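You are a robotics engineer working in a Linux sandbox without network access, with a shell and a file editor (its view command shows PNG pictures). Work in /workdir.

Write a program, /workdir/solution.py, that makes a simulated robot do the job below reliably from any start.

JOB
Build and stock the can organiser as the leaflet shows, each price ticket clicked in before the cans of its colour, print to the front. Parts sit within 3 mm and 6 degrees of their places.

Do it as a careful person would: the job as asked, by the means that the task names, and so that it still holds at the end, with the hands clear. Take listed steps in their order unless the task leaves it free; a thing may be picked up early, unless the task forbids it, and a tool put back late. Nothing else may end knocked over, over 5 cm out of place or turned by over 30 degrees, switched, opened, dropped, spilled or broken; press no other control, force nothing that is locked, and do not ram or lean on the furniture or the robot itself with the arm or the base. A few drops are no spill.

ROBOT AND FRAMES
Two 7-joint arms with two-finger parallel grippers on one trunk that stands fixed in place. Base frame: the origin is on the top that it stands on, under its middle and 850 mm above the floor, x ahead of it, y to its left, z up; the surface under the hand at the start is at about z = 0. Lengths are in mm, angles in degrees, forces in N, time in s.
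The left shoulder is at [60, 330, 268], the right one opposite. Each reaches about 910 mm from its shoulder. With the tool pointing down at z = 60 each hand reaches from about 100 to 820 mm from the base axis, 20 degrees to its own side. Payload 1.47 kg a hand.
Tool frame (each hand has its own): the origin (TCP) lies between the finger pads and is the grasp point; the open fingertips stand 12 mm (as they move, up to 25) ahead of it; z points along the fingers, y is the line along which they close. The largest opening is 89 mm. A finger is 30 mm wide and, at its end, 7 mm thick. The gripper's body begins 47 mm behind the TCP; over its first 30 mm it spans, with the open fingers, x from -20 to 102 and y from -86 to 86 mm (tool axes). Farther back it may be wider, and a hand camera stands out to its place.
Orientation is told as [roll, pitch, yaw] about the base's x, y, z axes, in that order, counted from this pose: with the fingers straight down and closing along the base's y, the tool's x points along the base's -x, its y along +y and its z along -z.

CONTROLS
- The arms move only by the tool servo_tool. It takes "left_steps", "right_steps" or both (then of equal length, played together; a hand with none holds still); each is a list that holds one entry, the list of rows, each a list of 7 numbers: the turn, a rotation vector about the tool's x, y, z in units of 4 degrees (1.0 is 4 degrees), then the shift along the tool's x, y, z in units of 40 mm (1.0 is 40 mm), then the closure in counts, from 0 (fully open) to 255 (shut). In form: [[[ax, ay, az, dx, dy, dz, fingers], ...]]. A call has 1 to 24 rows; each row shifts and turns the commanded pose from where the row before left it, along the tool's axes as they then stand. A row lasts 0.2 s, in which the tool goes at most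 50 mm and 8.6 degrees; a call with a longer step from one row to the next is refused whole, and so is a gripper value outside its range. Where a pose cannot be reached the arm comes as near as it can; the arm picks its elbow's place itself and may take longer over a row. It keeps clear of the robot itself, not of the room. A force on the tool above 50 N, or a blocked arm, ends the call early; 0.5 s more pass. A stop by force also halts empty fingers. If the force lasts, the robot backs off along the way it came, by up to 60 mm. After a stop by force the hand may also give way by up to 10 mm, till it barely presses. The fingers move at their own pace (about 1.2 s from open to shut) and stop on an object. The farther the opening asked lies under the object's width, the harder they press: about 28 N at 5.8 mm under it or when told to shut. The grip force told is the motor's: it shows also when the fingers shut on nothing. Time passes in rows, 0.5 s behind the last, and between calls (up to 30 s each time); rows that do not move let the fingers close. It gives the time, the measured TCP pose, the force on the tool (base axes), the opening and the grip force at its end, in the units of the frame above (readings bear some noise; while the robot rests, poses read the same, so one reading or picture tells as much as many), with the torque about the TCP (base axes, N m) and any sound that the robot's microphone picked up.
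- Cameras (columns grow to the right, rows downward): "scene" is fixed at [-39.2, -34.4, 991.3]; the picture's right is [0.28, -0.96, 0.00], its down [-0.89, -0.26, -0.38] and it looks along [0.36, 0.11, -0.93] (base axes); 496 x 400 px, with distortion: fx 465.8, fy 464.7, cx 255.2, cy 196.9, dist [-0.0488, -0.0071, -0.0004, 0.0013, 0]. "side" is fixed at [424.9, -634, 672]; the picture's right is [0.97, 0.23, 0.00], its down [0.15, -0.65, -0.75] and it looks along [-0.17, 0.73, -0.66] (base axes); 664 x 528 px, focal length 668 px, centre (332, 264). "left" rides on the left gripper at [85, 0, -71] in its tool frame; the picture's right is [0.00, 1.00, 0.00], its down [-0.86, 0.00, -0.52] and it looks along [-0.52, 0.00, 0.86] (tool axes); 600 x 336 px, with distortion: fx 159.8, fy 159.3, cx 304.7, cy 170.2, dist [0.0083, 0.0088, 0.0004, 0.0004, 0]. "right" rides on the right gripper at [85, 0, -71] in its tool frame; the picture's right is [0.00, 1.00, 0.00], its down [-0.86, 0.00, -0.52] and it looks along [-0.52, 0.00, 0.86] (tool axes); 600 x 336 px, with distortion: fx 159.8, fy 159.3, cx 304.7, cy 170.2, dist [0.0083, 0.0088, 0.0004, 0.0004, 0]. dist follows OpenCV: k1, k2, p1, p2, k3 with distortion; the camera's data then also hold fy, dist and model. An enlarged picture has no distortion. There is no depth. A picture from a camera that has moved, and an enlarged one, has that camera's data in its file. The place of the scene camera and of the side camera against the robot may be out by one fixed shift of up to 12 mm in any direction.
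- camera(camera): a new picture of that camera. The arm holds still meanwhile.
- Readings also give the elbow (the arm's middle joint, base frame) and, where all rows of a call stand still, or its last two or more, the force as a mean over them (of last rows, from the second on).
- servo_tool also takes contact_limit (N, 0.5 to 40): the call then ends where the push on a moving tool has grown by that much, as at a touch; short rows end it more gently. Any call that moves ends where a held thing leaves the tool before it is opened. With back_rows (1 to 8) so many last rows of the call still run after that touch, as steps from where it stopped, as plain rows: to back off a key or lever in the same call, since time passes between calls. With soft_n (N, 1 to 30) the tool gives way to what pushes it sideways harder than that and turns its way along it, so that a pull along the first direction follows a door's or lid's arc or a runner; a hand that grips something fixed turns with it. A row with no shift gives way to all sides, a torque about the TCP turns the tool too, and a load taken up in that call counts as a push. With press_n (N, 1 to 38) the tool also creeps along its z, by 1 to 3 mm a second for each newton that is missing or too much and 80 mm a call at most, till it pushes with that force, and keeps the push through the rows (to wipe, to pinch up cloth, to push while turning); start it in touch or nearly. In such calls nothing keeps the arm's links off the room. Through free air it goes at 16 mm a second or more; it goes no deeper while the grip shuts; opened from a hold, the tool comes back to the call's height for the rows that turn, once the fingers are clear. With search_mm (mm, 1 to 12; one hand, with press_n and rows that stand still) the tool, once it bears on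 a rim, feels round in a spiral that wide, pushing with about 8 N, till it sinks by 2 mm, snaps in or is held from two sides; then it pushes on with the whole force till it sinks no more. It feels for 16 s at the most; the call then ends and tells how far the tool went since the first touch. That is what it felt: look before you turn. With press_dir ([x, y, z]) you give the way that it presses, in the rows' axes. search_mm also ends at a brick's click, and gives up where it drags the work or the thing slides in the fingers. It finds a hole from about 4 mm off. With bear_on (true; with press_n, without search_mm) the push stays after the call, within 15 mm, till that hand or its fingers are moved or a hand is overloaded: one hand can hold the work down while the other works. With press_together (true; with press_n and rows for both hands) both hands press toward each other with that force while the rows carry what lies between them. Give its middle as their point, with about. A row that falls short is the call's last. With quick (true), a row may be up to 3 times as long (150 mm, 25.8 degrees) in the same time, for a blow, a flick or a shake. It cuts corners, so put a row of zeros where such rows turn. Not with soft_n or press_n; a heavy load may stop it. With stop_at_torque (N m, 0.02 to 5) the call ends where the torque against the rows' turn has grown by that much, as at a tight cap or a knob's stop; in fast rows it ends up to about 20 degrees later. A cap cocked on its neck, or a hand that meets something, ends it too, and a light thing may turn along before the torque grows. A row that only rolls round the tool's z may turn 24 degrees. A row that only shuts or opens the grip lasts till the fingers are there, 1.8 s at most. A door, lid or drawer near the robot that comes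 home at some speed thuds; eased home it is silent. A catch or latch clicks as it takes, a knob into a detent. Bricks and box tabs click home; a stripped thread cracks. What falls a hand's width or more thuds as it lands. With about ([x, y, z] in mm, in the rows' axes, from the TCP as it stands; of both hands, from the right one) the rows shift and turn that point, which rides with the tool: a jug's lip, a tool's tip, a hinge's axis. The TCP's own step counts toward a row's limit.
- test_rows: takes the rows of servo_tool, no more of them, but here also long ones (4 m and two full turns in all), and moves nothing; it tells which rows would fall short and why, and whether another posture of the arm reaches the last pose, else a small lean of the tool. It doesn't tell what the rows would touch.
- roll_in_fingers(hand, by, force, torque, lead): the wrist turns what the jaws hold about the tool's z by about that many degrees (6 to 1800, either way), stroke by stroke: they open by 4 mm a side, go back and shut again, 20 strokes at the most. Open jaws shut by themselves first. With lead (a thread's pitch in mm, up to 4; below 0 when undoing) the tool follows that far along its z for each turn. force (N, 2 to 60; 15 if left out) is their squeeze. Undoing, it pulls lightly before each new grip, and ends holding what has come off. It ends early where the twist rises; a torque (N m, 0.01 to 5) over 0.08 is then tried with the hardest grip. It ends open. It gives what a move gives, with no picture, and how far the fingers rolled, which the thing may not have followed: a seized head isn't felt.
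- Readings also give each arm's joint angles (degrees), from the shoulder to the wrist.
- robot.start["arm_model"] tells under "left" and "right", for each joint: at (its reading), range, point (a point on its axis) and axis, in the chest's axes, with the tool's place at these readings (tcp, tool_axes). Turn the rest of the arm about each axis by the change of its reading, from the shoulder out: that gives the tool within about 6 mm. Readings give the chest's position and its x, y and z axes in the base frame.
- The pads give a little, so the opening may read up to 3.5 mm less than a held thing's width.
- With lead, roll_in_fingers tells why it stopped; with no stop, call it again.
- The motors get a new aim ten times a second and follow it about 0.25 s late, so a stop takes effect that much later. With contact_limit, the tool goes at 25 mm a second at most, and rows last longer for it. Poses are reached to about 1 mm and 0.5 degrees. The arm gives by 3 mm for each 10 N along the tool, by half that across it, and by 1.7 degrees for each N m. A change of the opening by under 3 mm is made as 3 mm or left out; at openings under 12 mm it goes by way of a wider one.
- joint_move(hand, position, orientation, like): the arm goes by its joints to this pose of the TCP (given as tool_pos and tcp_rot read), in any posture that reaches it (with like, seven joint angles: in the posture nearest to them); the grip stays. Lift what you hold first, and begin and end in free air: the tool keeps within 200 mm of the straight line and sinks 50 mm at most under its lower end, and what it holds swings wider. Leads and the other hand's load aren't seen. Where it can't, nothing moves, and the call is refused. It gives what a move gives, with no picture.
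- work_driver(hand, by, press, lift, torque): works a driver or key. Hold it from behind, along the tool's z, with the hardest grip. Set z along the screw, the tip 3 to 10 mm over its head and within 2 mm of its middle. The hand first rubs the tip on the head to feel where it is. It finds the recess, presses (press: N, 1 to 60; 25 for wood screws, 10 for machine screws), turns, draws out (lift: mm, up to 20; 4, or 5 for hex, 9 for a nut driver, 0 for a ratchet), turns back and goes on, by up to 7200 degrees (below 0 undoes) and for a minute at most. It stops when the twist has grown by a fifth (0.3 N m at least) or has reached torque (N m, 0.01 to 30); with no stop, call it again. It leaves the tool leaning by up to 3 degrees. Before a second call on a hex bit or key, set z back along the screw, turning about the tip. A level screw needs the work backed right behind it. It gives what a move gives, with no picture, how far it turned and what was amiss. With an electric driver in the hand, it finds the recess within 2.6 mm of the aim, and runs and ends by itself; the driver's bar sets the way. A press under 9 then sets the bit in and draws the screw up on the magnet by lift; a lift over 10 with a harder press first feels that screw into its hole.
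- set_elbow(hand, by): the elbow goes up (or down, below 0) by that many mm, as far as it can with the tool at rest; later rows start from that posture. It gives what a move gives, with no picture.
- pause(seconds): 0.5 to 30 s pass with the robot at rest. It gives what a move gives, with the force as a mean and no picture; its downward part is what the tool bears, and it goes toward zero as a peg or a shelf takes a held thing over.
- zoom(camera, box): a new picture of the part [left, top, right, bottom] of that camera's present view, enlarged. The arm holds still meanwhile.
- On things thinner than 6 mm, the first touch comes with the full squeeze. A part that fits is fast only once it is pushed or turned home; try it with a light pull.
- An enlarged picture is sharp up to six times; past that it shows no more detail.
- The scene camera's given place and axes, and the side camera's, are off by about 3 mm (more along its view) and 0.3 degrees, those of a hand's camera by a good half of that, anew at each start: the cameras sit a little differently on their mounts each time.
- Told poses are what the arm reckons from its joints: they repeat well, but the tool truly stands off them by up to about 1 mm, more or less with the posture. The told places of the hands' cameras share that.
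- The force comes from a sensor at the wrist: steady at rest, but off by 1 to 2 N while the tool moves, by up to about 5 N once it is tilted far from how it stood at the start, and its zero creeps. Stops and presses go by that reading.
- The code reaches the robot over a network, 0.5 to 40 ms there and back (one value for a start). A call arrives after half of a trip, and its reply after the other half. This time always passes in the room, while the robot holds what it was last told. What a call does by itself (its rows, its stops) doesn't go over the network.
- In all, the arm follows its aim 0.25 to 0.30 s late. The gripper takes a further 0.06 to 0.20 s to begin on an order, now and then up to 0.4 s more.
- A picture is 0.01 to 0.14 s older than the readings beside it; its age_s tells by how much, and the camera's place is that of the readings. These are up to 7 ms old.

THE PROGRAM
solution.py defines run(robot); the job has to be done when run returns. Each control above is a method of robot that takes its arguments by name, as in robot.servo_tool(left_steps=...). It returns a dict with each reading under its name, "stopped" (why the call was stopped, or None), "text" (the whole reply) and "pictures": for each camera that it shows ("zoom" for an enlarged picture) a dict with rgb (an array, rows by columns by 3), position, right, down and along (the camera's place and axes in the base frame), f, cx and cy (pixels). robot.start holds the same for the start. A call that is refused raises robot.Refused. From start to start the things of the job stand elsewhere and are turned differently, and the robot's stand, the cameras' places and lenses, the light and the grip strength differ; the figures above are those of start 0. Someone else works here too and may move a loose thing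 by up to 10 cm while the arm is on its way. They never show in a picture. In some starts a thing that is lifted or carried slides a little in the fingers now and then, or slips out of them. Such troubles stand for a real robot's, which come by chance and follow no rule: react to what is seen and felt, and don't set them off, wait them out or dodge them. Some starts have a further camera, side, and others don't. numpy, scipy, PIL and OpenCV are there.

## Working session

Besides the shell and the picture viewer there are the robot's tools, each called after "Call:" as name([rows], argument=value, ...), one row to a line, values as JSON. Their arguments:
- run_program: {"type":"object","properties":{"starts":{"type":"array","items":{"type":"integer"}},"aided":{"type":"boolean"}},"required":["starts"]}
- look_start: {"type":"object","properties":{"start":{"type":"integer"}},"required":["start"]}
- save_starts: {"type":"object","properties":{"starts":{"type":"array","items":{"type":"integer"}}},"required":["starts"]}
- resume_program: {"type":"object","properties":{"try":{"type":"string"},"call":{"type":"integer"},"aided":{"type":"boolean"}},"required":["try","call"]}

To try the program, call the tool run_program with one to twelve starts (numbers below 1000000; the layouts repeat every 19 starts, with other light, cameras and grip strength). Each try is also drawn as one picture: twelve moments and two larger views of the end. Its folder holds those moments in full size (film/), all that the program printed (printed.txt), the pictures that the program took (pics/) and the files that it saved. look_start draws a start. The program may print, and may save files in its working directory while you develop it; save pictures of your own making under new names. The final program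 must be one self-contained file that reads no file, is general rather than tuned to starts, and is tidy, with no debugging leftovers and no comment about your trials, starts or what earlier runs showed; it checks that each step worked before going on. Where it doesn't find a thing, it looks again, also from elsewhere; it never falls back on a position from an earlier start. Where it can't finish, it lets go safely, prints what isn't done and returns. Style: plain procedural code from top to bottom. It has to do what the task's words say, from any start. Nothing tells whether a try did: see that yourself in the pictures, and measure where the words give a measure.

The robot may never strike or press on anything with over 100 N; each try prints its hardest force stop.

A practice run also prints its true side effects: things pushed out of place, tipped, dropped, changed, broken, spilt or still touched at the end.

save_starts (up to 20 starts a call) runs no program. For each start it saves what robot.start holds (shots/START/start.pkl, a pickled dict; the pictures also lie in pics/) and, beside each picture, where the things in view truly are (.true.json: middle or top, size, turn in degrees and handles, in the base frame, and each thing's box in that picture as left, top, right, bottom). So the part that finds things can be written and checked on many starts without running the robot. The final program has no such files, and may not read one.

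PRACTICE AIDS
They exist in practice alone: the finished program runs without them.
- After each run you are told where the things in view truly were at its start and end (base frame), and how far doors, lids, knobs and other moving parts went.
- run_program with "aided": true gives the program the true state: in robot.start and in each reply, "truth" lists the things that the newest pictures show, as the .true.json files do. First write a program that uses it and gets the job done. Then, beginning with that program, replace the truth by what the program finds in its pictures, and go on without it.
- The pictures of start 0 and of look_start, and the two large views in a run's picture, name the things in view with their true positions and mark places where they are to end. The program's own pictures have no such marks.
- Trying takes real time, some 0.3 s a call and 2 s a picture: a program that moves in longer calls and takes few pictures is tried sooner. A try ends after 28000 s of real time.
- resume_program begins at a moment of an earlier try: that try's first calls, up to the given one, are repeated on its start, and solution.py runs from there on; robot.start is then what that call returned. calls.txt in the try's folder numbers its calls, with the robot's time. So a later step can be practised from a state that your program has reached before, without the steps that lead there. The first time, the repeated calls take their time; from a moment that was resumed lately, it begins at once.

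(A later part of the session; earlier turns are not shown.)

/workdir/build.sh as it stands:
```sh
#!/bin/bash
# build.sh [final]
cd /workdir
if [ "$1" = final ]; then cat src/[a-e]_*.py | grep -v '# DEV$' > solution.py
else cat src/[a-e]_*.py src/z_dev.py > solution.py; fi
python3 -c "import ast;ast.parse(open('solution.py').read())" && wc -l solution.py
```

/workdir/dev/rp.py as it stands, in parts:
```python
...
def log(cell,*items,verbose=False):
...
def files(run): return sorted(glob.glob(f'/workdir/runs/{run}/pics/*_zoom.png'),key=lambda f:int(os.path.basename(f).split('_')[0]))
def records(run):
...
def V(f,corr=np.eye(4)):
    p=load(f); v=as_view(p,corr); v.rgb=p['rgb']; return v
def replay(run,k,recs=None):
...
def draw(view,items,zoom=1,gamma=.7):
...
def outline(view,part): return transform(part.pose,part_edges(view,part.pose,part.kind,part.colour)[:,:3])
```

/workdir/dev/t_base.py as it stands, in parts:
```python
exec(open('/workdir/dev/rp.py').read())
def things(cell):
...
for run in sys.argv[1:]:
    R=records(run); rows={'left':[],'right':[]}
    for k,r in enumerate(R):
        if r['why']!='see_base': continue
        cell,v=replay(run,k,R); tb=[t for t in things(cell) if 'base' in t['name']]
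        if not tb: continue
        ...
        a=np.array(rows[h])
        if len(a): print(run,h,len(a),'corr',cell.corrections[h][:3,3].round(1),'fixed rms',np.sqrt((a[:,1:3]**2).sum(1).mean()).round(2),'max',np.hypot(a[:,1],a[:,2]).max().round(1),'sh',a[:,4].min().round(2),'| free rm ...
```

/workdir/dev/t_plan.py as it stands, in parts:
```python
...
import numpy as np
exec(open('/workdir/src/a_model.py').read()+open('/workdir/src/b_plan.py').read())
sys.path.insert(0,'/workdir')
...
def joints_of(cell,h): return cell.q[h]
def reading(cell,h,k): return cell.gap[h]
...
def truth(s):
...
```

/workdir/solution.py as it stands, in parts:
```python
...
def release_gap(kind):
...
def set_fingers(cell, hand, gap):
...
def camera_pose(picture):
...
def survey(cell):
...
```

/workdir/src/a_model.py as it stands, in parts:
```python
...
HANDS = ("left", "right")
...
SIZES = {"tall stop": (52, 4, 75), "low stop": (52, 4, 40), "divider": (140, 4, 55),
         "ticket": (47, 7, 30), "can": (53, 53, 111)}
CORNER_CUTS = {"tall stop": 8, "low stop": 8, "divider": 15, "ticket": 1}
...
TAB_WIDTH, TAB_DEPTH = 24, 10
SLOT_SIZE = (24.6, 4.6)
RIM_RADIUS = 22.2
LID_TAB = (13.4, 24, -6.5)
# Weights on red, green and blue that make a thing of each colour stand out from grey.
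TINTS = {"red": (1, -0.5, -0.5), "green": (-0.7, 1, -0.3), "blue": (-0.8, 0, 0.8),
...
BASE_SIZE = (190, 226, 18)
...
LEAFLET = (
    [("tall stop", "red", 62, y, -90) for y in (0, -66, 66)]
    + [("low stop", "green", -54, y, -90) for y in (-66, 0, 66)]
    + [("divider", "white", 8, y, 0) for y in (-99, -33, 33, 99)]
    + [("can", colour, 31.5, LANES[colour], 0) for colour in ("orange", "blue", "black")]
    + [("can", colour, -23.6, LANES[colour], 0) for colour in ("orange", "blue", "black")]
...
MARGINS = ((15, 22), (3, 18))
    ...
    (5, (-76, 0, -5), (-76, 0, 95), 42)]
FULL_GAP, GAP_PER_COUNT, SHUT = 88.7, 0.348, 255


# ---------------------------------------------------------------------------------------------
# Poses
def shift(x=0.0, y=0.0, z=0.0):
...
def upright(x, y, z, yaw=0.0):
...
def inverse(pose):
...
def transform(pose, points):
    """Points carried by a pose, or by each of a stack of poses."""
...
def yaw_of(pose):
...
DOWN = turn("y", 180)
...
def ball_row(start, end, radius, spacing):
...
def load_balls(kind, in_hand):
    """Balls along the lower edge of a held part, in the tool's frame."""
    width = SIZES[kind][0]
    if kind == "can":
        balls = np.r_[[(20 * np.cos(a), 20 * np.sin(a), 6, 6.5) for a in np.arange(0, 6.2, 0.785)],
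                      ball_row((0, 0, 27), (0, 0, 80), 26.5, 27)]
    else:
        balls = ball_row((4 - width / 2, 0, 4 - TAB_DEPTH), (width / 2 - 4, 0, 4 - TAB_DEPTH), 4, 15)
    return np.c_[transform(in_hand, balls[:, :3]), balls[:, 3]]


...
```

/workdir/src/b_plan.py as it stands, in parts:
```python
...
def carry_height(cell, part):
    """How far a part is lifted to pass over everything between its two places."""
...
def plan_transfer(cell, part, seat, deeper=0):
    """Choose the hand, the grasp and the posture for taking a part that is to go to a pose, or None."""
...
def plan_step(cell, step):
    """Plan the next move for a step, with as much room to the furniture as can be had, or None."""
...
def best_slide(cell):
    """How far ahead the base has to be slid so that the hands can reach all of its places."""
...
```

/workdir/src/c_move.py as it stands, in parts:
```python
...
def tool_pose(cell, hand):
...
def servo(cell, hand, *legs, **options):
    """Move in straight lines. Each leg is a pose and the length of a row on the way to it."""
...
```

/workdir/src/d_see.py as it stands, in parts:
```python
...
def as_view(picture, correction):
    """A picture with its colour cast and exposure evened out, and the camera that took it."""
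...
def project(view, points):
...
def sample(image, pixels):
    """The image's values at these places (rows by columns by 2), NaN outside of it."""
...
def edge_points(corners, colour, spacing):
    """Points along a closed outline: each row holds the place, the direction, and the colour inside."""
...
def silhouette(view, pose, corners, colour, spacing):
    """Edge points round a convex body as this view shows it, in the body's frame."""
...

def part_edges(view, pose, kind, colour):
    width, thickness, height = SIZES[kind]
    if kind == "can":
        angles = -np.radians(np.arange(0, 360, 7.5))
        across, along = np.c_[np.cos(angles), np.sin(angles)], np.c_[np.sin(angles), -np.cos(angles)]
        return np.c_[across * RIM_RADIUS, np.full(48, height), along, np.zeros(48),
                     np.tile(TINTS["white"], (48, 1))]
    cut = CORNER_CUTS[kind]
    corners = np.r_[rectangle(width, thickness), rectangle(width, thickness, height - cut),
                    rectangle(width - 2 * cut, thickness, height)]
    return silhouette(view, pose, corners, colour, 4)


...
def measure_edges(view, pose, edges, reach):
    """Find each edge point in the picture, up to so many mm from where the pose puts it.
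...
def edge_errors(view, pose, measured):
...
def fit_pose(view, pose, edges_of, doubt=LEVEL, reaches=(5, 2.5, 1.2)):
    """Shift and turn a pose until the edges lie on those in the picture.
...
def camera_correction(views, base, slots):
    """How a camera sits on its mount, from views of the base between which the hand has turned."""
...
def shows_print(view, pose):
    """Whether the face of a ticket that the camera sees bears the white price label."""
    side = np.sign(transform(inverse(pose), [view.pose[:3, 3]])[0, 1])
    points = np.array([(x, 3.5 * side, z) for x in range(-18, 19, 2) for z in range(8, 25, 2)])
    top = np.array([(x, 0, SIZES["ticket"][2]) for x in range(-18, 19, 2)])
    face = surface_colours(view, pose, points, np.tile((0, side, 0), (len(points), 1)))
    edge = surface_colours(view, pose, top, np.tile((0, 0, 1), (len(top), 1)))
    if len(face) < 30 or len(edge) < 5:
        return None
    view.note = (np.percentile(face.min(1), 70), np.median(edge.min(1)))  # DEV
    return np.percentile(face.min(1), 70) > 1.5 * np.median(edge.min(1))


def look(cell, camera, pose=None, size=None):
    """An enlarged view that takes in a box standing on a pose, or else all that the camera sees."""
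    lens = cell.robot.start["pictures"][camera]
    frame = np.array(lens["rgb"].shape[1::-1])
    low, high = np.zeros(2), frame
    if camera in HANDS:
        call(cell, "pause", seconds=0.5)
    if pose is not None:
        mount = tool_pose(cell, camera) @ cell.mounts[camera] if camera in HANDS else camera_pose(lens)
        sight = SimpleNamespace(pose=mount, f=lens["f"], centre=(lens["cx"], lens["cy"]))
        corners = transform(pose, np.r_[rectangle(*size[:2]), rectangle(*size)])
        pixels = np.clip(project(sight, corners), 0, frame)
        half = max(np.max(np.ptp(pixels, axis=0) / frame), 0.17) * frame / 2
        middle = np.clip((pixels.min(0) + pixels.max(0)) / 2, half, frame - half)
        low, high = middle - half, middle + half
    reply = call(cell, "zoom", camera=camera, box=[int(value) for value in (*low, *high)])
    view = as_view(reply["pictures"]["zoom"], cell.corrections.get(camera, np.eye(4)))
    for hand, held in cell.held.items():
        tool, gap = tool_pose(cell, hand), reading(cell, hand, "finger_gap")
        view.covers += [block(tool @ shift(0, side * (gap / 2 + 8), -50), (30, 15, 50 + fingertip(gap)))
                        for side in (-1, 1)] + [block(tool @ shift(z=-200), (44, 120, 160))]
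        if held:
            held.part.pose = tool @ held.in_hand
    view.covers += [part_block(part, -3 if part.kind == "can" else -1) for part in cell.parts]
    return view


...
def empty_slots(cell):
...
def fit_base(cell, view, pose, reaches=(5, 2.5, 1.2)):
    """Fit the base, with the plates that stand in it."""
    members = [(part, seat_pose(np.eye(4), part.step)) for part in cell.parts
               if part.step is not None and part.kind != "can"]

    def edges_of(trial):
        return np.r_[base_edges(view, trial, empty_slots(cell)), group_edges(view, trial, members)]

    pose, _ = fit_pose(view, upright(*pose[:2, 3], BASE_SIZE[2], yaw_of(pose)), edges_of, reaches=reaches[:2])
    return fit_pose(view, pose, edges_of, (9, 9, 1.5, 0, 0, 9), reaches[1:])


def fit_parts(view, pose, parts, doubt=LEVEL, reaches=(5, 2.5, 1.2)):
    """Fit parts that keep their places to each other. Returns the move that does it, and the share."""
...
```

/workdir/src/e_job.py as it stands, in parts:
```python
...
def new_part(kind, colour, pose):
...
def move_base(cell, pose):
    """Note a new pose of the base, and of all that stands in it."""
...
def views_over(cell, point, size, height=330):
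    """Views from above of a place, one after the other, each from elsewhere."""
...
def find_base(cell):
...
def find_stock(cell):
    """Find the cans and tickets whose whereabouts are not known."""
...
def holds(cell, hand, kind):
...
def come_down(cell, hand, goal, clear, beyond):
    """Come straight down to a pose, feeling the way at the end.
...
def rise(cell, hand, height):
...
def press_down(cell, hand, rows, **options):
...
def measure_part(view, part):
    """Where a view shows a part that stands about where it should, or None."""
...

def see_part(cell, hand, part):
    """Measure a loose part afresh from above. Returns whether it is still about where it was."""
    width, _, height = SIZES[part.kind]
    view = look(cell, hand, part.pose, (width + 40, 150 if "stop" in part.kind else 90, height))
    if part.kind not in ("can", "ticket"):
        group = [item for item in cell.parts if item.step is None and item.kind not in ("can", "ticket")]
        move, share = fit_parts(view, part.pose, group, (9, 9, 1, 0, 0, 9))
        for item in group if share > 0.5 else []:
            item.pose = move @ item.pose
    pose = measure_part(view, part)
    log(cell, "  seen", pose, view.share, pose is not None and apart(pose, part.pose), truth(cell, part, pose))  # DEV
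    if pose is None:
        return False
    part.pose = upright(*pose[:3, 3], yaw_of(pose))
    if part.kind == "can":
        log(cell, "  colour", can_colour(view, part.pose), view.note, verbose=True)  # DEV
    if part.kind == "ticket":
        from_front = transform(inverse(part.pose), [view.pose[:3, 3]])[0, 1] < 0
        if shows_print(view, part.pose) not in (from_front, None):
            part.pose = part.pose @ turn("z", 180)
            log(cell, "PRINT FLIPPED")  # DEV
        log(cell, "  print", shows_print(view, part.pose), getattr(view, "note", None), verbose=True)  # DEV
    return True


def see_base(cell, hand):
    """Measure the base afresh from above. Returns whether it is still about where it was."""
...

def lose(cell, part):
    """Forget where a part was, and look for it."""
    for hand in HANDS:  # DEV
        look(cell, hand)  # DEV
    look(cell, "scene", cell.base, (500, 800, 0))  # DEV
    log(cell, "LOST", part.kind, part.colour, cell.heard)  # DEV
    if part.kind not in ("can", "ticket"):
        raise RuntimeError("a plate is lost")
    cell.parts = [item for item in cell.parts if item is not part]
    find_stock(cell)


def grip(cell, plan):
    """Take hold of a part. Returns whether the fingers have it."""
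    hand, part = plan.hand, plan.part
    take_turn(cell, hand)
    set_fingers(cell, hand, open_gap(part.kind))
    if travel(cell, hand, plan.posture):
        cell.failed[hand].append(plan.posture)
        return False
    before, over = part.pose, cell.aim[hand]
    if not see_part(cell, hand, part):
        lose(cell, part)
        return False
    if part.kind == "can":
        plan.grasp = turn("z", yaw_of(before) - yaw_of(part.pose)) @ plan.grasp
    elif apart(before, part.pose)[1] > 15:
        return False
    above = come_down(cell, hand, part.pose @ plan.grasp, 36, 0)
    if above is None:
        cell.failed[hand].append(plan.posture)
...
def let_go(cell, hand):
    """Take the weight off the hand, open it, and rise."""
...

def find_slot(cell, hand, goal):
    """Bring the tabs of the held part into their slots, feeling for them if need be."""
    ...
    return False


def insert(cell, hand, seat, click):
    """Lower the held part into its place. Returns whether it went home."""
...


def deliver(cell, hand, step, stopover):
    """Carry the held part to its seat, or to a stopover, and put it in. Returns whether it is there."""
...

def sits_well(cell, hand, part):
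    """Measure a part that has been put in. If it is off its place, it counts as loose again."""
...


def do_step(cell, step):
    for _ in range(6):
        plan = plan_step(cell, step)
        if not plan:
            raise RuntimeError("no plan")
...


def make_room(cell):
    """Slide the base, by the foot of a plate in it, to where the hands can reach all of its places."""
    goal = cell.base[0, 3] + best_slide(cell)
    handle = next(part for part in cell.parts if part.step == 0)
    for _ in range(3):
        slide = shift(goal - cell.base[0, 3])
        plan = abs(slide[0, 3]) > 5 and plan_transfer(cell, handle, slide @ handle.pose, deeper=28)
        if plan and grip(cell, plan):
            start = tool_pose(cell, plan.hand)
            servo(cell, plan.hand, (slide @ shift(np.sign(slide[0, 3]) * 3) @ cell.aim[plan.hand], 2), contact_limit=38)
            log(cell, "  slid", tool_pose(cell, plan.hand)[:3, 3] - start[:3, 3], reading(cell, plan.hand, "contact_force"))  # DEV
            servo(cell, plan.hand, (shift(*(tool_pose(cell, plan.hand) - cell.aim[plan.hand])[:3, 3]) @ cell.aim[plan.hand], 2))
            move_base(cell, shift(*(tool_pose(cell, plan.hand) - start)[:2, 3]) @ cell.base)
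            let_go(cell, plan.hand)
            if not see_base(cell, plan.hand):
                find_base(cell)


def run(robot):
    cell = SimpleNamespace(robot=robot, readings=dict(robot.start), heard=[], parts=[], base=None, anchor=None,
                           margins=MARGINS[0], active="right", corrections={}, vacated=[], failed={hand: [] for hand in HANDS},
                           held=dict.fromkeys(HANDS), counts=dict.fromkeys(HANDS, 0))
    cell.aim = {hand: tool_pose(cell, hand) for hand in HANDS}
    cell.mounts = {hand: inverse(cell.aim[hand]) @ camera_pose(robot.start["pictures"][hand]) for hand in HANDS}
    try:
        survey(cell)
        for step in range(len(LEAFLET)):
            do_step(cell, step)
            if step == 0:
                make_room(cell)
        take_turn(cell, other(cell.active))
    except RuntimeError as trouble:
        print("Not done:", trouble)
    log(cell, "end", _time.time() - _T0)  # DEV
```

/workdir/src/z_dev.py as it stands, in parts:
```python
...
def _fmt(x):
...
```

```bash
cd /workdir && cat >> dev/rp.py <<'EOF'
def things(cell):
    t=cell.readings.get('truth') or []
    return t['things'] if isinstance(t,dict) else t
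def recal(run,R):
    out={}
    for h in HANDS:
        ks=[k for k,r in enumerate(R) if r['why']=='calibrate' and r['camera']==h][-2:]
        cv=[replay(run,k,R) for k in ks]; cell=cv[-1][0]
        pose,_=fit_base(cell,cv[-1][1],cell.base,(9,3,1.2))
        out[h]=camera_correction([v for _,v in cv],upright(*pose[:2,3],18,yaw_of(pose)),empty_slots(cell))
    return out
def replay2(run,k,R,corr):
    cell,v=replay(run,k,R)
    if v.camera in corr: v.pose=v.pose@inverse(cell.corrections.get(v.camera,np.eye(4)))@corr[v.camera]
    return cell,v
EOF
sed -i 's/R=records(run); rows/R=records(run); corr=recal(run,R); rows/; s/cell,v=replay(run,k,R); tb/cell,v=replay2(run,k,R,corr); tb/; s/cell.corrections\[h\]\[:3,3\]/corr[h][:3,3]/' dev/t_base.py
export OMP_NUM_THREADS=1; python3 dev/t_base.py 020_start38 020_start40 020_start42 017_start4 > /tmp/a.txt & python3 dev/t_base.py 020_start47 020_start51 017_start21 017_start37 > /tmp/b.txt; wait; cat /tmp/a.txt /tmp/b.txt
```

```text
020_start38 left 12 corr [-0.5 -1.  -2.3] fixed rms 1.1 max 1.9 sh 0.75 | free rms 1.12 max 1.9 z -0.1 0.2 sh 0.74
020_start38 right 6 corr [ 1.2  0.5 -4.8] fixed rms 1.06 max 1.4 sh 0.78 | free rms 0.99 max 1.3 z -0.1 0.3 sh 0.78
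020_start40 left 3 corr [ 0.8 -1.4 -0.9] fixed rms 0.76 max 1.0 sh 0.81 | free rms 0.71 max 0.9 z 0.3 0.2 sh 0.83
020_start40 right 6 corr [ 1.8 -0.5 -1.8] fixed rms 0.87 max 1.2 sh 0.76 | free rms 0.8 max 1.1 z -0.1 0.3 sh 0.77
020_start42 left 20 corr [-0.1  0.9 -1.4] fixed rms 0.7 max 1.2 sh 0.57 | free rms 0.68 max 1.2 z 0.2 0.4 sh 0.57
017_start4 left 16 corr [-1.8 -0.8 -0.3] fixed rms 2.66 max 3.1 sh 0.62 | free rms 2.54 max 3.1 z -0.1 0.7 sh 0.58
017_start4 right 2 corr [ 1.  -0.4 -2.4] fixed rms 1.0 max 1.1 sh 0.81 | free rms 0.92 max 1.0 z 0.2 0.2 sh 0.81
020_start47 left 10 corr [ 0.2 -0.2  0. ] fixed rms 0.7 max 1.0 sh 0.68 | free rms 0.74 max 0.9 z 0.0 0.3 sh 0.7
020_start47 right 9 corr [ 1.7 -0.3 -0.5] fixed rms 0.86 max 1.4 sh 0.59 | free rms 0.83 max 1.5 z -0.2 0.6 sh 0.59
020_start51 left 17 corr [-0.3  3.5 -3.2] fixed rms 0.7 max 1.1 sh 0.68 | free rms 0.68 max 1.1 z -0.2 0.4 sh 0.67
020_start51 right 4 corr [0.9 2.6 2.9] fixed rms 0.52 max 0.6 sh 0.63 | free rms 0.53 max 0.7 z -0.3 0.2 sh 0.63
017_start21 left 5 corr [-0.1 -1.1  0. ] fixed rms 0.35 max 0.6 sh 0.69 | free rms 0.39 max 0.6 z 0.4 0.5 sh 0.76
017_start21 right 12 corr [-0.8  2.4  1.2] fixed rms 0.52 max 1.0 sh 0.66 | free rms 0.54 max 1.0 z 0.3 0.3 sh 0.67
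017_start37 left 8 corr [ 1.   1.2 -0.6] fixed rms 0.72 max 1.2 sh 0.69 | free rms 0.68 max 1.0 z -0.0 0.3 sh 0.69
017_start37 right 11 corr [ 1.3  1.1 -2.5] fixed rms 0.99 max 1.3 sh 0.73 | free rms 0.91 max 1.4 z -0.2 0.5 sh 0.74
```

```bash
cd /workdir && cat > dev/t_cal.py <<'EOF'
exec(open('/workdir/dev/rp.py').read())
for run in ('017_start4','020_start42','020_start38'):
    R=records(run); corr=recal(run,R)
    for k,r in enumerate(R):
        if r['camera']=='left' and (r['why']=='calibrate' or r['why']=='see_base' and k<45):
            cell,v=replay2(run,k,R,corr); tb=[t for t in things(cell) if 'base' in t['name']][0]
            p,sh=fit_base(cell,v,cell.base,(9,3,1.2)); T=tool_pose(cell,'left')
            print(run,k,r['why'],_fmt(T@DOWN),(p[:3,3]-tb['centre']-(0,0,9)).round(1),tb['centre'],round(sh,2),joints_of(cell,'left').round())
EOF
python3 dev/t_cal.py | sed 's/  */ /g'
```

```text
017_start4 15 calibrate <275.5 273.4 200.2|29.8> [ 0.7 -2.7 0. ] [259.0, 265.0, 9.0] 0.95 [ 16. -53. -1. 162. -0. 71. -135.]
017_start4 16 calibrate <243.1 274.2 199.8|150.0> [ 0.6 -2.8 -0.1] [259.0, 265.0, 9.0] 0.89 [ 15. -63. 2. 166. 1. 77. -14.]
017_start4 18 see_base <320.0 263.7 190.2|91.9> [ 0.8 -1.9 -0.4] [259.0, 265.0, 9.0] 0.86 [ 13. -40. 2. 157. 1. 62. -75.]
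017_start4 22 see_base <327.4 267.0 189.7|91.8> [ 1.6 -1.8 -0.5] [261.0, 265.0, 9.0] 0.87 [ 14. -36. -1. 154. 0. 64. -75.]
017_start4 24 see_base <325.4 199.6 189.8|92.0> [ 1.2 -1.8 -0.4] [261.0, 265.0, 9.0] 0.92 [ 23. -33. 3. 153. 2. 60. -63.]
017_start4 28 see_base <322.8 330.8 189.6|91.8> [ 1.9 -1.4 -0. ] [261.0, 265.0, 9.0] 0.88 [ 5. -41. -4. 158. -3. 63. -85.]
017_start4 32 see_base <211.2 194.0 154.3|-88.3> [-0. -2.2 -0.7] [261.0, 265.0, 9.0] 0.82 [ 36. -43. 15. 163. 0. 70. 138.]
017_start4 36 see_base <207.0 258.7 153.6|92.0> [-1.6 -2. -1.1] [261.0, 265.0, 9.0] 0.87 [ 91. -75. -42. 166. -42. 100. -6.]
017_start4 44 see_base <273.1 166.9 168.1|-178.0> [ 1. -2.4 0. ] [261.0, 265.0, 9.0] 0.82 [ 35. -38. 3. 160. 2. 58. 38.]
020_start42 15 calibrate <275.7 277.5 200.6|29.9> [-0.3 0.4 0.2] [259.0, 265.0, 9.0] 0.92 [ 14. -53. -1. 162. -0. 71. -136.]
020_start42 16 calibrate <240.7 275.3 200.2|150.0> [-0.4 0.4 0.1] [259.0, 265.0, 9.0] 0.84 [ 15. -64. 2. 166. 1. 77. -15.]
020_start42 18 see_base <321.5 267.6 188.1|91.9> [-0.4 0. 0.4] [259.0, 265.0, 9.0] 0.82 [ 12. -40. 1. 158. 1. 62. -76.]
020_start42 22 see_base <388.5 265.6 160.2|91.9> [0.2 0. 0.7] [324.0, 265.0, 9.0] 0.69 [ 12. -21. -1. 150. -0. 51. -77.]
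020_start42 24 see_base <387.7 201.5 188.8|91.9> [-0.1 0.1 0.9] [324.0, 265.0, 9.0] 0.78 [ 17. -20. 5. 144. 2. 56. -68.]
020_start42 28 see_base <384.2 332.8 189.8|92.2> [0.4 0.5 0.3] [324.0, 265.0, 9.0] 0.74 [ -2. -26. 1. 149. 0. 58. -89.]
020_start42 32 see_base <273.2 197.4 154.0|-88.1> [-0.2 0.4 0. ] [324.0, 265.0, 9.0] 0.82 [ 29. -41. 3. 164. 2. 57. 122.]
020_start42 36 see_base <269.5 263.7 153.3|-88.0> [-0. 0.6 0.3] [324.0, 265.0, 9.0] 0.79 [ 65. -69. -45. 166. -42. 79. 147.]
020_start42 40 see_base <267.9 332.4 152.8|-88.2> [ 0.2 0.6 -0.2] [324.0, 265.0, 9.0] 0.81 [ 31. -71. -48. 168. -31. 73. 111.]
020_start42 44 see_base <336.3 166.6 168.0|-178.1> [ 0. -0.1 1. ] [324.0, 265.0, 9.0] 0.63 [ 32. -25. -2. 152. -1. 54. 33.]
020_start38 21 calibrate <303.9 55.8 199.3|0.1> [ 1. 0.5 -0. ] [287.0, 57.0, 9.0] 0.97 [ 46. -18. 2. 140. 1. 58. -132.]
020_start38 22 calibrate <278.7 75.1 199.7|120.0> [ 0.8 0.5 -0.2] [287.0, 57.0, 9.0] 0.85 [ 46. -25. 3. 146. 1. 59. -12.]
```

```bash
cd /workdir && cat > dev/v_t.py <<'EOF'
exec(open('/workdir/dev/rp.py').read())
ims=[]
for run,k in (('020_start38',97),('020_start38',114),('020_start42',91),('020_start42',94),('020_start51',114),('020_start42',14)):
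    ims.append(draw(V(files(run)[k]),[],1,.6))
h=min(i.shape[0] for i in ims)
from PIL import Image
Image.fromarray(np.vstack([np.hstack([cv2.resize(i,(450,252)) for i in ims[j:j+3]]) for j in (0,3)])).save('v/a.png')
EOF
python3 dev/v_t.py
```

```text
(no output)
```

View /workdir/v/a.png

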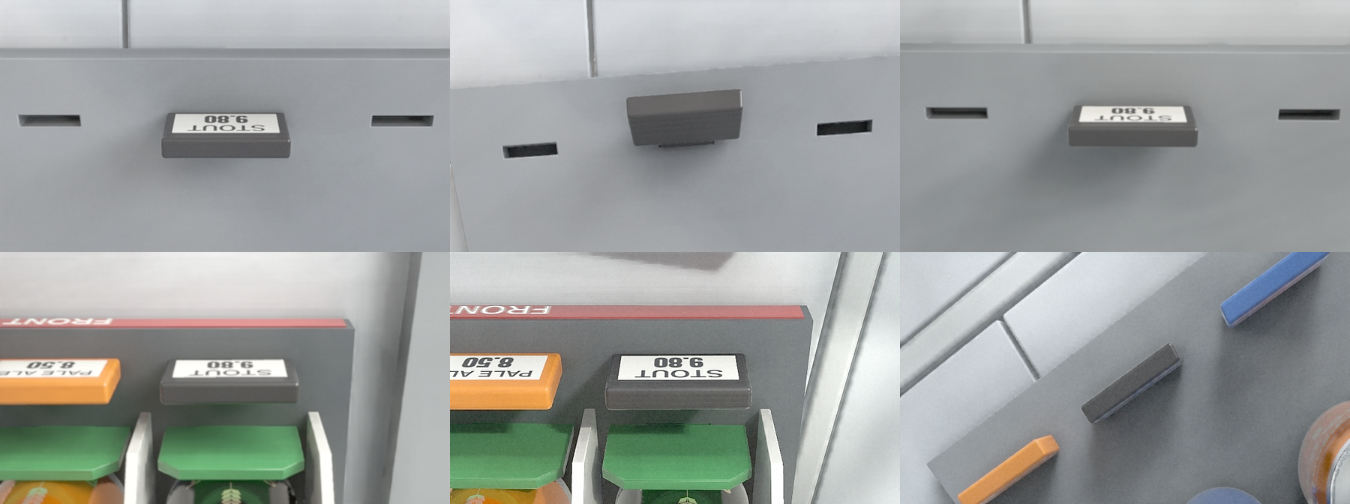

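```bash
cd /workdir && cat > dev/v_t.py <<'EOF'
exec(open('/workdir/dev/rp.py').read())
ims=[]
for run,k,step in (('020_start38',87,'blue'),('017_start37',86,'orange'),('020_start38',114,'black'),('020_start51',114,'black')):
    R=records(run); corr=recal(run,R); cell,v=replay2(run,k,R,corr)
    ps=[p for p in cell.parts if p.kind=='ticket' and p.colour==step]
    p=ps[0] if ps else new_part('ticket','black',upright(199,-207,16,-87))
    z=18 if p.step else 16
    p.pose=upright(*p.pose[:2,3],z,yaw_of(p.pose))
    v.covers=[]
    m,sh=fit_parts(v,p.pose,[p]); p.pose=m@p.pose; print(_fmt(p.pose),sh,transform(inverse(p.pose),[v.pose[:3,3]]).round())
    lab=np.array([(x,-3.5,z) for x in (-20,0,20) for z in (4,26)])
    im=draw(v,[(outline(v,p),(255,0,0)),(transform(p.pose,lab),(0,200,0))],2,.6)
    c=(project(v,transform(p.pose,[(0,0,15)]))[0]*2).astype(int); c=np.clip(c,(260,130),np.array(im.shape[1::-1])-(260,130))
    ims.append(im[c[1]-130:c[1]+130,c[0]-260:c[0]+260])
from PIL import Image
Image.fromarray(np.vstack([np.hstack(ims[j:j+2]) for j in (0,2)])).save('v/a.png')
EOF
python3 dev/v_t.py
```

```text
<196.7 -135.6 16.0|-86.3> 1.0 [[ -0. -92. 251.]]
<198.0 -270.8 16.0|-92.2> 1.0 [[  1.  70. 260.]]
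<197.7 -207.1 16.0|-85.9> 0.5625 [[ -0.  17. 385.]]
<196.9 145.3 18.0|7.6> 0.9166666666666666 [[  0. -99. 242.]]
```

View /workdir/v/a.png

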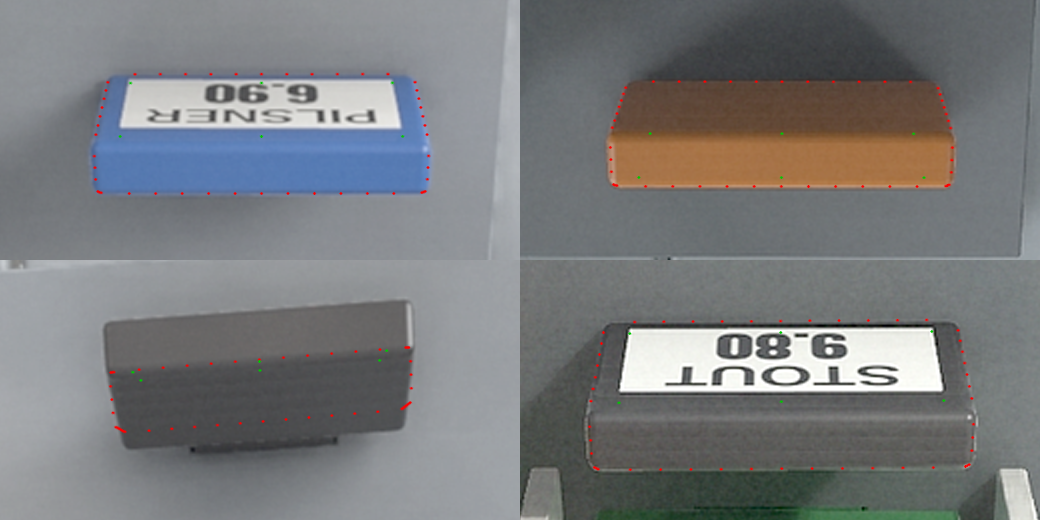

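```bash
cd /workdir && python3 - <<'EOF'
p='src/a_model.py'; s=open(p).read()
s=s.replace('"ticket": (47, 7, 30)','"ticket": (47.6, 7, 30)')
s=s.replace('RIM_RADIUS = 22.2\n','RIM_RADIUS = 22.2\nLABEL = (42, 2.5, 24.5)\n')
s=s.replace('''        balls = ball_row((4 - width / 2, 0, 4 - TAB_DEPTH), (width / 2 - 4, 0, 4 - TAB_DEPTH), 4, 15)
    return np.c_[transform(in_hand, balls[:, :3]), balls[:, 3]]''','''        balls = ball_row((4 - width / 2, 0, 4 - TAB_DEPTH), (width / 2 - 4, 0, 4 - TAB_DEPTH), 4, 15)
    return np.c_[transform(in_hand @ shift(z=-SAG), balls[:, :3]), balls[:, 3]]''')
s=s.replace('FULL_GAP, GAP_PER_COUNT, SHUT = 88.7, 0.348, 255\n','FULL_GAP, GAP_PER_COUNT, SHUT = 88.7, 0.348, 255\n# How far a held part may have slid down in the fingers.\nSAG = 10\n')
open(p,'w').write(s)

p='src/d_see.py'; s=open(p).read()
s=s.replace('''    return silhouette(view, pose, corners, colour, 4)
''','''    outline = silhouette(view, pose, corners, colour, 4)
    if kind == "ticket" and facing(view, pose) > 0.15:
        label = [(side * LABEL[0] / 2, -thickness / 2, LABEL[top]) for side, top in ((-1, 1), (-1, 2), (1, 2), (1, 1))]
        return np.r_[outline, edge_points(np.array(label), "white", 3)]
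    return outline
''')
s=s.replace('''def part_edges(''','''def facing(view, pose):
    """How squarely the camera faces the front of a part, from -1 (its back) to 1."""
    sight = transform(inverse(pose), [view.pose[:3, 3]])[0]
    return -sight[1] / np.linalg.norm(sight)


def part_edges(''')
s=s.replace('''    pose, _ = fit_pose(view, upright(*pose[:2, 3], BASE_SIZE[2], yaw_of(pose)), edges_of, reaches=reaches[:2])
    return fit_pose(view, pose, edges_of, (9, 9, 1.5, 0, 0, 9), reaches[1:])''','''    level = upright(*pose[:2, 3], BASE_SIZE[2], yaw_of(pose))
    pose, _ = fit_pose(view, level, edges_of, reaches=reaches[:2])
    # Until a camera has been calibrated, it may be out along its line of sight.
    pose, share = fit_pose(view, pose, edges_of, (9, 9, 0 if view.calibrated else 1.5, 0, 0, 9), reaches[1:])
    return upright(*pose[:2, 3], BASE_SIZE[2], yaw_of(pose)), share''')
s=s.replace('''    for hand, held in cell.held.items():
        tool, gap''','''    view.calibrated = camera in cell.corrections
    for hand, held in cell.held.items():
        tool, gap''')
s=s.replace('''    side = np.sign(transform(inverse(pose), [view.pose[:3, 3]])[0, 1])
''','''    side = -np.sign(facing(view, pose))
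''')
s=s.replace("if len(face) < 30 or len(edge) < 5:","if len(face) < 30 or len(edge) < 5 or abs(facing(view, pose)) < 0.15:")
open(p,'w').write(s)

p='src/e_job.py'; s=open(p).read()
s=s.replace("move, share = fit_parts(view, part.pose, group, (9, 9, 1, 0, 0, 9))","move, share = fit_parts(view, part.pose, group)")
s=s.replace('''        from_front = transform(inverse(part.pose), [view.pose[:3, 3]])[0, 1] < 0
        if shows_print(view, part.pose) not in (from_front, None):''','''        if shows_print(view, part.pose) not in (facing(view, part.pose) > 0, None):''')
a=s.index('def find_slot('); b=s.index('def insert(')
s=s[:a]+'''def is_caught(cell, hand):
    """Feel whether the tabs of the held part are in their slots: there they cannot be moved aside."""
    held, start = cell.held[hand], cell.aim[hand].copy()
    aside = (start @ held.in_hand)[:3, 0 if held.part.kind == "divider" else 1] * (7, 7, 0)
    start[2, 3] = tool_pose(cell, hand)[2, 3] + 2.5
    servo(cell, hand, (start, 5))
    caught = servo(cell, hand, (shift(*aside) @ start, 1), contact_limit=4) is not None
    log(cell, "  caught", caught, tool_pose(cell, hand)[:3, 3] - start[:3, 3], reading(cell, hand, "contact_force"))  # DEV
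    servo(cell, hand, (start, 5), (shift(z=-2.5) @ start, 3))
    return caught


def find_slot(cell, hand, goal):
    """Bring the tabs of the held part into their slots, feeling for them if need be."""
    kind = cell.held[hand].part.kind
    along = goal[:3, :3] @ (1, 0, 0) * (1, 1, 0)
    for offset in (0, 5, -5, 10, -10):
        aim = shift(*along * offset / np.linalg.norm(along)) @ goal
        above = come_down(cell, hand, aim, TAB_DEPTH + SAG + 8, 12)
        log(cell, "  down", above, offset, reading(cell, hand, "contact_force"), cell.heard)  # DEV
        if above is None or not holds(cell, hand, kind):
            return False
        # A part that stops too high either stands on the rim or has slid down in the fingers.
        if above > 2.5 and (above < 7.5 or is_caught(cell, hand)):
            press_down(cell, hand, 3, press_n=10)
        elif above > 2.5 and "sank" not in press_down(cell, hand, 2, press_n=12, search_mm=4):
            if "snap" not in cell.heard and not is_caught(cell, hand):
                servo(cell, hand, (shift(z=8) @ cell.aim[hand], 4), (shift(z=TAB_DEPTH + SAG + 8) @ aim, 7))
                continue
        return True
    return False


'''+s[b:]
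a=s.index('def lose('); b=s.index('def grip(')
s=s[:a]+'''def lose(cell, hand, part):
    """Look for a part that is not where it should be."""
    log(cell, "LOST", part.kind, part.colour, part.pose, cell.heard)  # DEV
    for i, (_, view) in zip(range(3), views_over(cell, part.pose[:3, 3], (220, 220, 60), 260)):  # DEV
        log(cell, "  lost view", truth(cell, part))  # DEV
    if part.kind not in ("can", "ticket"):
        raise RuntimeError("a plate is lost")
    cell.parts = [item for item in cell.parts if item is not part]
    find_stock(cell)


'''+s[b:]
s=s.replace('''    if not see_part(cell, hand, part):
        lose(cell, part)''','''    if not see_part(cell, hand, part):
        lose(cell, hand, part)''')
a=s.index('def do_step('); b=s.index('def run(')
s=s[:a]+'''def make_room(cell):
    """Slide the base, by the foot of a plate in it, to where the hands can reach all of its places."""
    handles = [part for part in cell.parts if part.step is not None and part.kind in ("tall stop", "divider")]
    goal = cell.base[0, 3] + (best_slide(cell) if handles else 0)
    # The best handle is pulled square to its face, on a line through the middle of the base.
    handles.sort(key=lambda part: abs(part.pose[1, 3] - cell.base[1, 3]) + 100 * abs(part.pose[0, 0]))
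    for handle in handles[:2] * 2:
        slide = goal - cell.base[0, 3]
        deeper = SIZES[handle.kind][2] - 47
        plan = abs(slide) > 5 and plan_transfer(cell, handle, shift(slide) @ handle.pose, deeper)
        if plan and grip(cell, plan):
            hand, start = plan.hand, tool_pose(cell, plan.hand)
            servo(cell, hand, (shift(slide + 4 * np.sign(slide)) @ cell.aim[hand], 2), contact_limit=38)
            log(cell, "  slid", tool_pose(cell, hand)[:3, 3] - start[:3, 3], reading(cell, hand, "contact_force"))  # DEV
            servo(cell, hand, (shift(-4 * np.sign(slide)) @ cell.aim[hand], 2))
            move_base(cell, shift(*(tool_pose(cell, hand) - start)[:2, 3]) @ cell.base)
            let_go(cell, hand)
            if not see_base(cell, hand):
                find_base(cell)


def do_step(cell, step):
    for _ in range(7):
        plan = plan_step(cell, step)
        if LEAFLET[step][0] not in ("can", "ticket") and (not plan or plan.cost > 22):
            make_room(cell)
            plan = plan_step(cell, step)
        if not plan:
            raise RuntimeError("no plan")
        part = plan.part
        log(cell, step, part.kind, part.colour, plan.hand, "lean", plan.lean, "cost", plan.cost, plan.stopover)  # DEV
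        if not grip(cell, plan):
            continue
        origin = part.pose
        cell.vacated.append((part.kind, origin))
        rise(cell, plan.hand, carry_height(cell, part))
        if holds(cell, plan.hand, part.kind) and deliver(cell, plan.hand, step, plan.stopover):
            if plan.stopover is None and sits_well(cell, plan.hand, part):
                return
        else:
            log(cell, "SLIPPED OUT", cell.heard)  # DEV
            cell.held[plan.hand], part.pose = None, origin
    raise RuntimeError("the step failed")


'''+s[b:]
s=s.replace('''            do_step(cell, step)
            if step == 0:
                make_room(cell)
''','''            if step == [kind for kind, *_ in LEAFLET].index("can"):
                make_room(cell)
            do_step(cell, step)
''')
open(p,'w').write(s)
EOF
python3 - <<'EOF'
import re
p='/workdir/dev/rp.py'; s=open(p).read()
s=s.replace("v=as_view(p,corr); v.rgb=p['rgb']; return v","v=as_view(p,corr); v.rgb=p['rgb']; v.calibrated=not np.allclose(corr,np.eye(4)); return v")
open(p,'w').write(s)
EOF
cat > dev/t_tk.py <<'EOF'
exec(open('/workdir/dev/rp.py').read())
for run in sys.argv[1:]:
    R=records(run); corr=recal(run,R); out=[]
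    for k,r in enumerate(R):
        if r['why'] not in ('see_part','sits_well','check_seat') : continue
        cell,v=replay2(run,k,R,corr)
        c=transform(v.pose,[(0,0,1)])[0]
        ts=[p for p in cell.parts if p.kind=='ticket']
        if sum(p.step is not None for p in cell.parts)<16: continue
        p=min(ts,key=lambda p:np.linalg.norm(project(v,transform(p.pose,[(0,0,15)]))[0]-(300,168)))
        if np.linalg.norm(project(v,transform(p.pose,[(0,0,15)]))[0]-(300,168))>60: continue
        p.pose=upright(*p.pose[:2,3],18 if p.step else 16,yaw_of(p.pose))
        pose=measure_part(v,p)
        out.append('%s/%s f%.2f sh%.2f %s'%(r['why'][:3],p.colour[:3],facing(v,p.pose),v.share,'' if pose is None else 'tilt%.1f'%np.degrees((inverse(p.pose)@pose)[1,2])))
    print(run,' | '.join(out))
EOF
./build.sh; python3 dev/t_tk.py 020_start38 020_start42 020_start47 020_start51 017_start37
```

```text
1561 solution.py
020_start38 see/blu f0.34 sh0.72 tilt0.5 | sit/blu f0.35 sh0.73 tilt0.3 | see/ora f-0.38 sh1.00 tilt0.1 | see/ora f-0.25 sh1.00 tilt-0.4 | sit/ora f-0.24 sh1.00 tilt-0.5 | see/bla f0.34 sh0.66 tilt0.7
020_start42 see/blu f0.34 sh0.87 tilt0.9 | sit/blu f0.33 sh0.86 tilt0.6 | see/ora f0.29 sh0.84 tilt1.0 | sit/ora f0.29 sh0.91 tilt1.0 | see/bla f0.29 sh0.73 tilt0.9 | sit/bla f0.29 sh0.52 
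020_start47 see/blu f0.34 sh0.81 tilt0.8 | sit/blu f0.35 sh0.70 tilt0.7 | see/ora f0.29 sh0.73 tilt0.8 | sit/ora f0.29 sh0.70 tilt0.7 | see/bla f0.34 sh0.78 tilt0.9 | sit/bla f0.34 sh0.67 tilt0.2
020_start51 see/blu f0.33 sh0.69 tilt0.7 | sit/blu f0.33 sh0.69 tilt0.6 | see/ora f0.33 sh0.69 tilt0.7 | sit/ora f0.34 sh0.70 tilt0.5 | see/bla f0.37 sh0.69 tilt0.5 | sit/bla f0.38 sh0.76 tilt-0.6
017_start37 see/blu f0.34 sh0.72 tilt0.7 | che/blu f0.34 sh0.69 tilt0.5 | see/ora f-0.26 sh1.00 tilt-0.3 | see/ora f-0.26 sh1.00 tilt-0.5 | che/ora f-0.26 sh0.96 tilt-0.1 | see/bla f0.33 sh0.66 tilt0.7 | che/bla f0.33 sh0.68 tilt-0.1
```

```bash
cd /workdir && cat > dev/t_lab.py <<'EOF'
exec(open('/workdir/dev/rp.py').read())
f0=facing
for run,k,col in (('020_start38',87,'blue'),('020_start51',111,'black'),('020_start51',103,'blue'),('020_start42',83,'blue'),('020_start42',87,'orange'),('020_start42',90,'orange'),('020_start47',87,'blue')):
    R=records(run); corr=recal(run,R); cell,v=replay2(run,k,R,corr)
    p=[p for p in cell.parts if p.kind=='ticket' and p.colour==col][0]
    p.pose=upright(*p.pose[:2,3],18 if p.step else 16,yaw_of(p.pose)); v.covers=[]
    facing=lambda *a:-1
    m,sh=fit_parts(v,p.pose,[p]); p.pose=m@p.pose
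    xs=np.arange(-26,26,.1); zs=np.arange(-4,34,.1)
    pts=np.dstack([np.meshgrid(xs,zs)[0],np.full((len(zs),len(xs)),-3.5),np.meshgrid(xs,zs)[1]])
    im=sample(v.image,project(v,transform(p.pose,pts.reshape(-1,3))).reshape(len(zs),len(xs),2)).min(2)
    pz=np.nanpercentile(im[:,60:460],80,axis=1); px=np.nanpercentile(im[100:260],70,axis=0)
    d=np.gradient(cv2.GaussianBlur(pz[None],(9,1),2)[0]); e=np.gradient(cv2.GaussianBlur(px[None],(9,1),2)[0])
    print(run,k,v.why,round(sh,2),round(f0(v,p.pose),2),'z',zs[40:140][d[40:140].argmax()].round(1),zs[200:][d[200:].argmin()].round(1),'x',xs[30:100][e[30:100].argmax()].round(1),xs[420:490][e[420:490].argmin()].round(1))
EOF
python3 dev/t_lab.py
```

```text
020_start38 87 see_part 1.0 0.34 z 2.2 23.1 x -20.1 20.3
020_start51 111 see_part 0.96 0.38 z 2.3 22.7 x -20.2 20.1
020_start51 103 see_part 1.0 0.33 z 2.2 22.7 x -20.2 20.2
020_start42 83 see_part 1.0 0.34 z 2.4 23.0 x -20.2 20.3
020_start42 87 see_part 1.0 0.28 z 1.6 22.6 x -20.2 20.3
020_start42 90 sits_well 1.0 0.29 z 1.6 22.7 x -20.1 20.4
020_start47 87 sits_well 1.0 0.35 z 2.1 22.8 x -20.2 20.3
```

```bash
cd /workdir && sed -i 's/^LABEL = .*/LABEL = (40.4, 2.1, 22.8)/' src/a_model.py && cat > dev/t_lab.py <<'EOF'
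exec(open('/workdir/dev/rp.py').read())
f0=facing; data=[]
for run in ('020_start38','020_start51','020_start42','017_start37'):
    R=records(run); corr=recal(run,R)
    for k,r in enumerate(R):
        if r['why'] not in ('see_part','sits_well','check_seat'): continue
        if sum(p.step is not None for p in r['state']['parts'])<16: continue
        cell,v=replay2(run,k,R,corr)
        p=min([p for p in cell.parts if p.kind=='ticket'],key=lambda p:np.linalg.norm(project(v,transform(p.pose,[(0,0,15)]))[0]-(300,168)))
        if p.colour=='black': continue
        p.pose=upright(*p.pose[:2,3],18 if p.step else 16,yaw_of(p.pose)); v.covers=[]; data.append((v,p))
facing=lambda *a:-1
for t in (7,8):
  for h in (24,26,28,30):
    SIZES['ticket']=(48,t,h); E=[]
    for v,p in data:
        pose,sh=fit_pose(v,p.pose,lambda q:part_edges(v,q,'ticket',p.colour))
        m=measure_edges(v,pose,part_edges(v,pose,'ticket',p.colour),1.5); e=edge_errors(v,pose,m); e=e-np.median(e)
        E.append(np.mean(np.minimum(np.abs(e),2)))
    print(t,h,np.mean(E).round(3),len(E))
EOF
python3 dev/t_lab.py
```

```text
7 24 nan 22
7 26 nan 22
7 28 nan 22
7 30 nan 22
8 24 nan 22
8 26 nan 22
8 28 nan 22
8 30 nan 22
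numpy/_core/fromnumeric.py:3860: RuntimeWarning: Mean of empty slice.
  return _methods._mean(a, axis=axis, dtype=dtype,
numpy/_core/_methods.py:144: RuntimeWarning: invalid value encountered in scalar divide
  ret = ret.dtype.type(ret / rcount)
```

```bash
cd /workdir && sed -i "s/        if p.colour=='black': continue/        if p.colour=='black' or np.linalg.norm(project(v,transform(p.pose,[(0,0,15)]))[0]-(300,168))>60: continue/; s/for h in (24,26,28,30)/for h in (24,26,28,30,32)/" dev/t_lab.py && python3 dev/t_lab.py 2>&1 | tr '\n' ';'
```

```text
7 24 0.699 18;7 26 0.729 18;7 28 0.806 18;7 30 0.576 18;7 32 0.375 18;8 24 0.865 18;8 26 0.669 18;8 28 0.483 18;8 30 0.39 18;8 32 0.693 18;
```

```bash
cd /workdir && sed -i 's/"ticket": (47.6, 7, 30)/"ticket": (48, 8, 30)/; s/^LABEL = .*/LABEL = (40.2, 3, 24)/' src/a_model.py && sed -i 's/(x, 3.5 \* side, z)/(x, 4 * side, z)/' src/d_see.py && cat > dev/t_lab.py <<'EOF'
exec(open('/workdir/dev/rp.py').read())
f0=facing
for run,k,col in (('020_start38',87,'blue'),('020_start51',111,'black'),('020_start42',87,'orange'),('020_start47',87,'blue')):
    R=records(run); corr=recal(run,R); cell,v=replay2(run,k,R,corr)
    p=[p for p in cell.parts if p.kind=='ticket' and p.colour==col][0]
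    p.pose=upright(*p.pose[:2,3],18 if p.step else 16,yaw_of(p.pose)); v.covers=[]
    facing=lambda *a:-1
    m,sh=fit_parts(v,p.pose,[p]); p.pose=m@p.pose
    xs=np.arange(-26,26,.1); zs=np.arange(-4,34,.1)
    pts=np.dstack([np.meshgrid(xs,zs)[0],np.full((len(zs),len(xs)),-4),np.meshgrid(xs,zs)[1]])
    im=sample(v.image,project(v,transform(p.pose,pts.reshape(-1,3))).reshape(len(zs),len(xs),2)).min(2)
    pz=np.nanpercentile(im[:,60:460],80,axis=1); px=np.nanpercentile(im[100:260],70,axis=0)
    d=np.gradient(cv2.GaussianBlur(pz[None],(9,1),2)[0]); e=np.gradient(cv2.GaussianBlur(px[None],(9,1),2)[0])
    print(run,k,v.why,round(sh,2),round(f0(v,p.pose),2),'z',zs[40:140][d[40:140].argmax()].round(1),zs[200:][d[200:].argmin()].round(1),'x',xs[30:100][e[30:100].argmax()].round(1),xs[420:490][e[420:490].argmin()].round(1))
EOF
python3 dev/t_lab.py
```

```text
020_start38 87 see_part 0.92 0.34 z 3.8 24.5 x -20.0 20.2
020_start51 111 see_part 0.8 0.38 z 3.6 23.9 x -20.2 20.0
020_start42 87 see_part 0.9 0.28 z 3.4 24.3 x -20.1 20.1
020_start47 87 sits_well 0.98 0.35 z 3.6 24.1 x -20.1 20.2
```

```bash
cd /workdir && sed -i 's/"ticket": (48, 8, 30)/"ticket": (47.8, 7.4, 30)/; s/^LABEL = .*/LABEL = (40.2, 2.8, 23.4)/' src/a_model.py && cat > dev/x_lift.py <<'EOF'


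def run(robot):
    cell = SimpleNamespace(robot=robot, readings=dict(robot.start), heard=[], parts=[], base=None, anchor=None,
                           margins=MARGINS[0], active="right", corrections={}, vacated=[], failed={hand: [] for hand in HANDS},
                           held=dict.fromkeys(HANDS), counts=dict.fromkeys(HANDS, 0))
    cell.aim = {hand: tool_pose(cell, hand) for hand in HANDS}
    cell.mounts = {hand: inverse(cell.aim[hand]) @ camera_pose(robot.start["pictures"][hand]) for hand in HANDS}
    survey(cell)
    order = [p for kind in ("ticket", "can", "divider", "tall stop", "low stop") for p in [q for q in cell.parts if q.kind == kind][1:3]]
    for part in order:
        plan = plan_transfer(cell, part, part.pose)
        if not plan: continue
        log(cell, 0, part.kind, part.colour, plan.hand, "lean", plan.lean)
        hand = plan.hand
        try:
            if not grip(cell, plan): continue
            origin = part.pose
            for i in range(7):
                start = cell.aim[hand]
                rise(cell, hand, carry_height(cell, part))
                if holds(cell, hand, part.kind):
                    servo(cell, hand, (shift(25) @ cell.aim[hand], 25), (cell.aim[hand], 25))
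                if not holds(cell, hand, part.kind):
                    log(cell, "SLIPPED OUT", i, cell.heard)
                    cell.held[hand], part.pose = None, origin
                    if not grip(cell, plan): break
                    origin = part.pose
                    continue
                if not insert(cell, hand, origin, False):
                    log(cell, "NOT IN"); break
                cell.aim[hand] = tool_pose(cell, hand) if abs(tool_pose(cell, hand)[2, 3] - cell.aim[hand][2, 3]) > 3 else cell.aim[hand]
                set_fingers(cell, hand, release_gap(part.kind))
                if i < 6:
                    servo(cell, hand, (shift(z=12) @ start, 10), (start, 10))
                    set_fingers(cell, hand, 0)
            if cell.held[hand]:
                part.pose = origin
                let_go(cell, hand)
        except RuntimeError as e:
            log(cell, "ERROR", e)
            cell.held[hand] = None
    log(cell, "end")
EOF
./build.sh && cat dev/x_lift.py >> solution.py
```

```text
1561 solution.py
```

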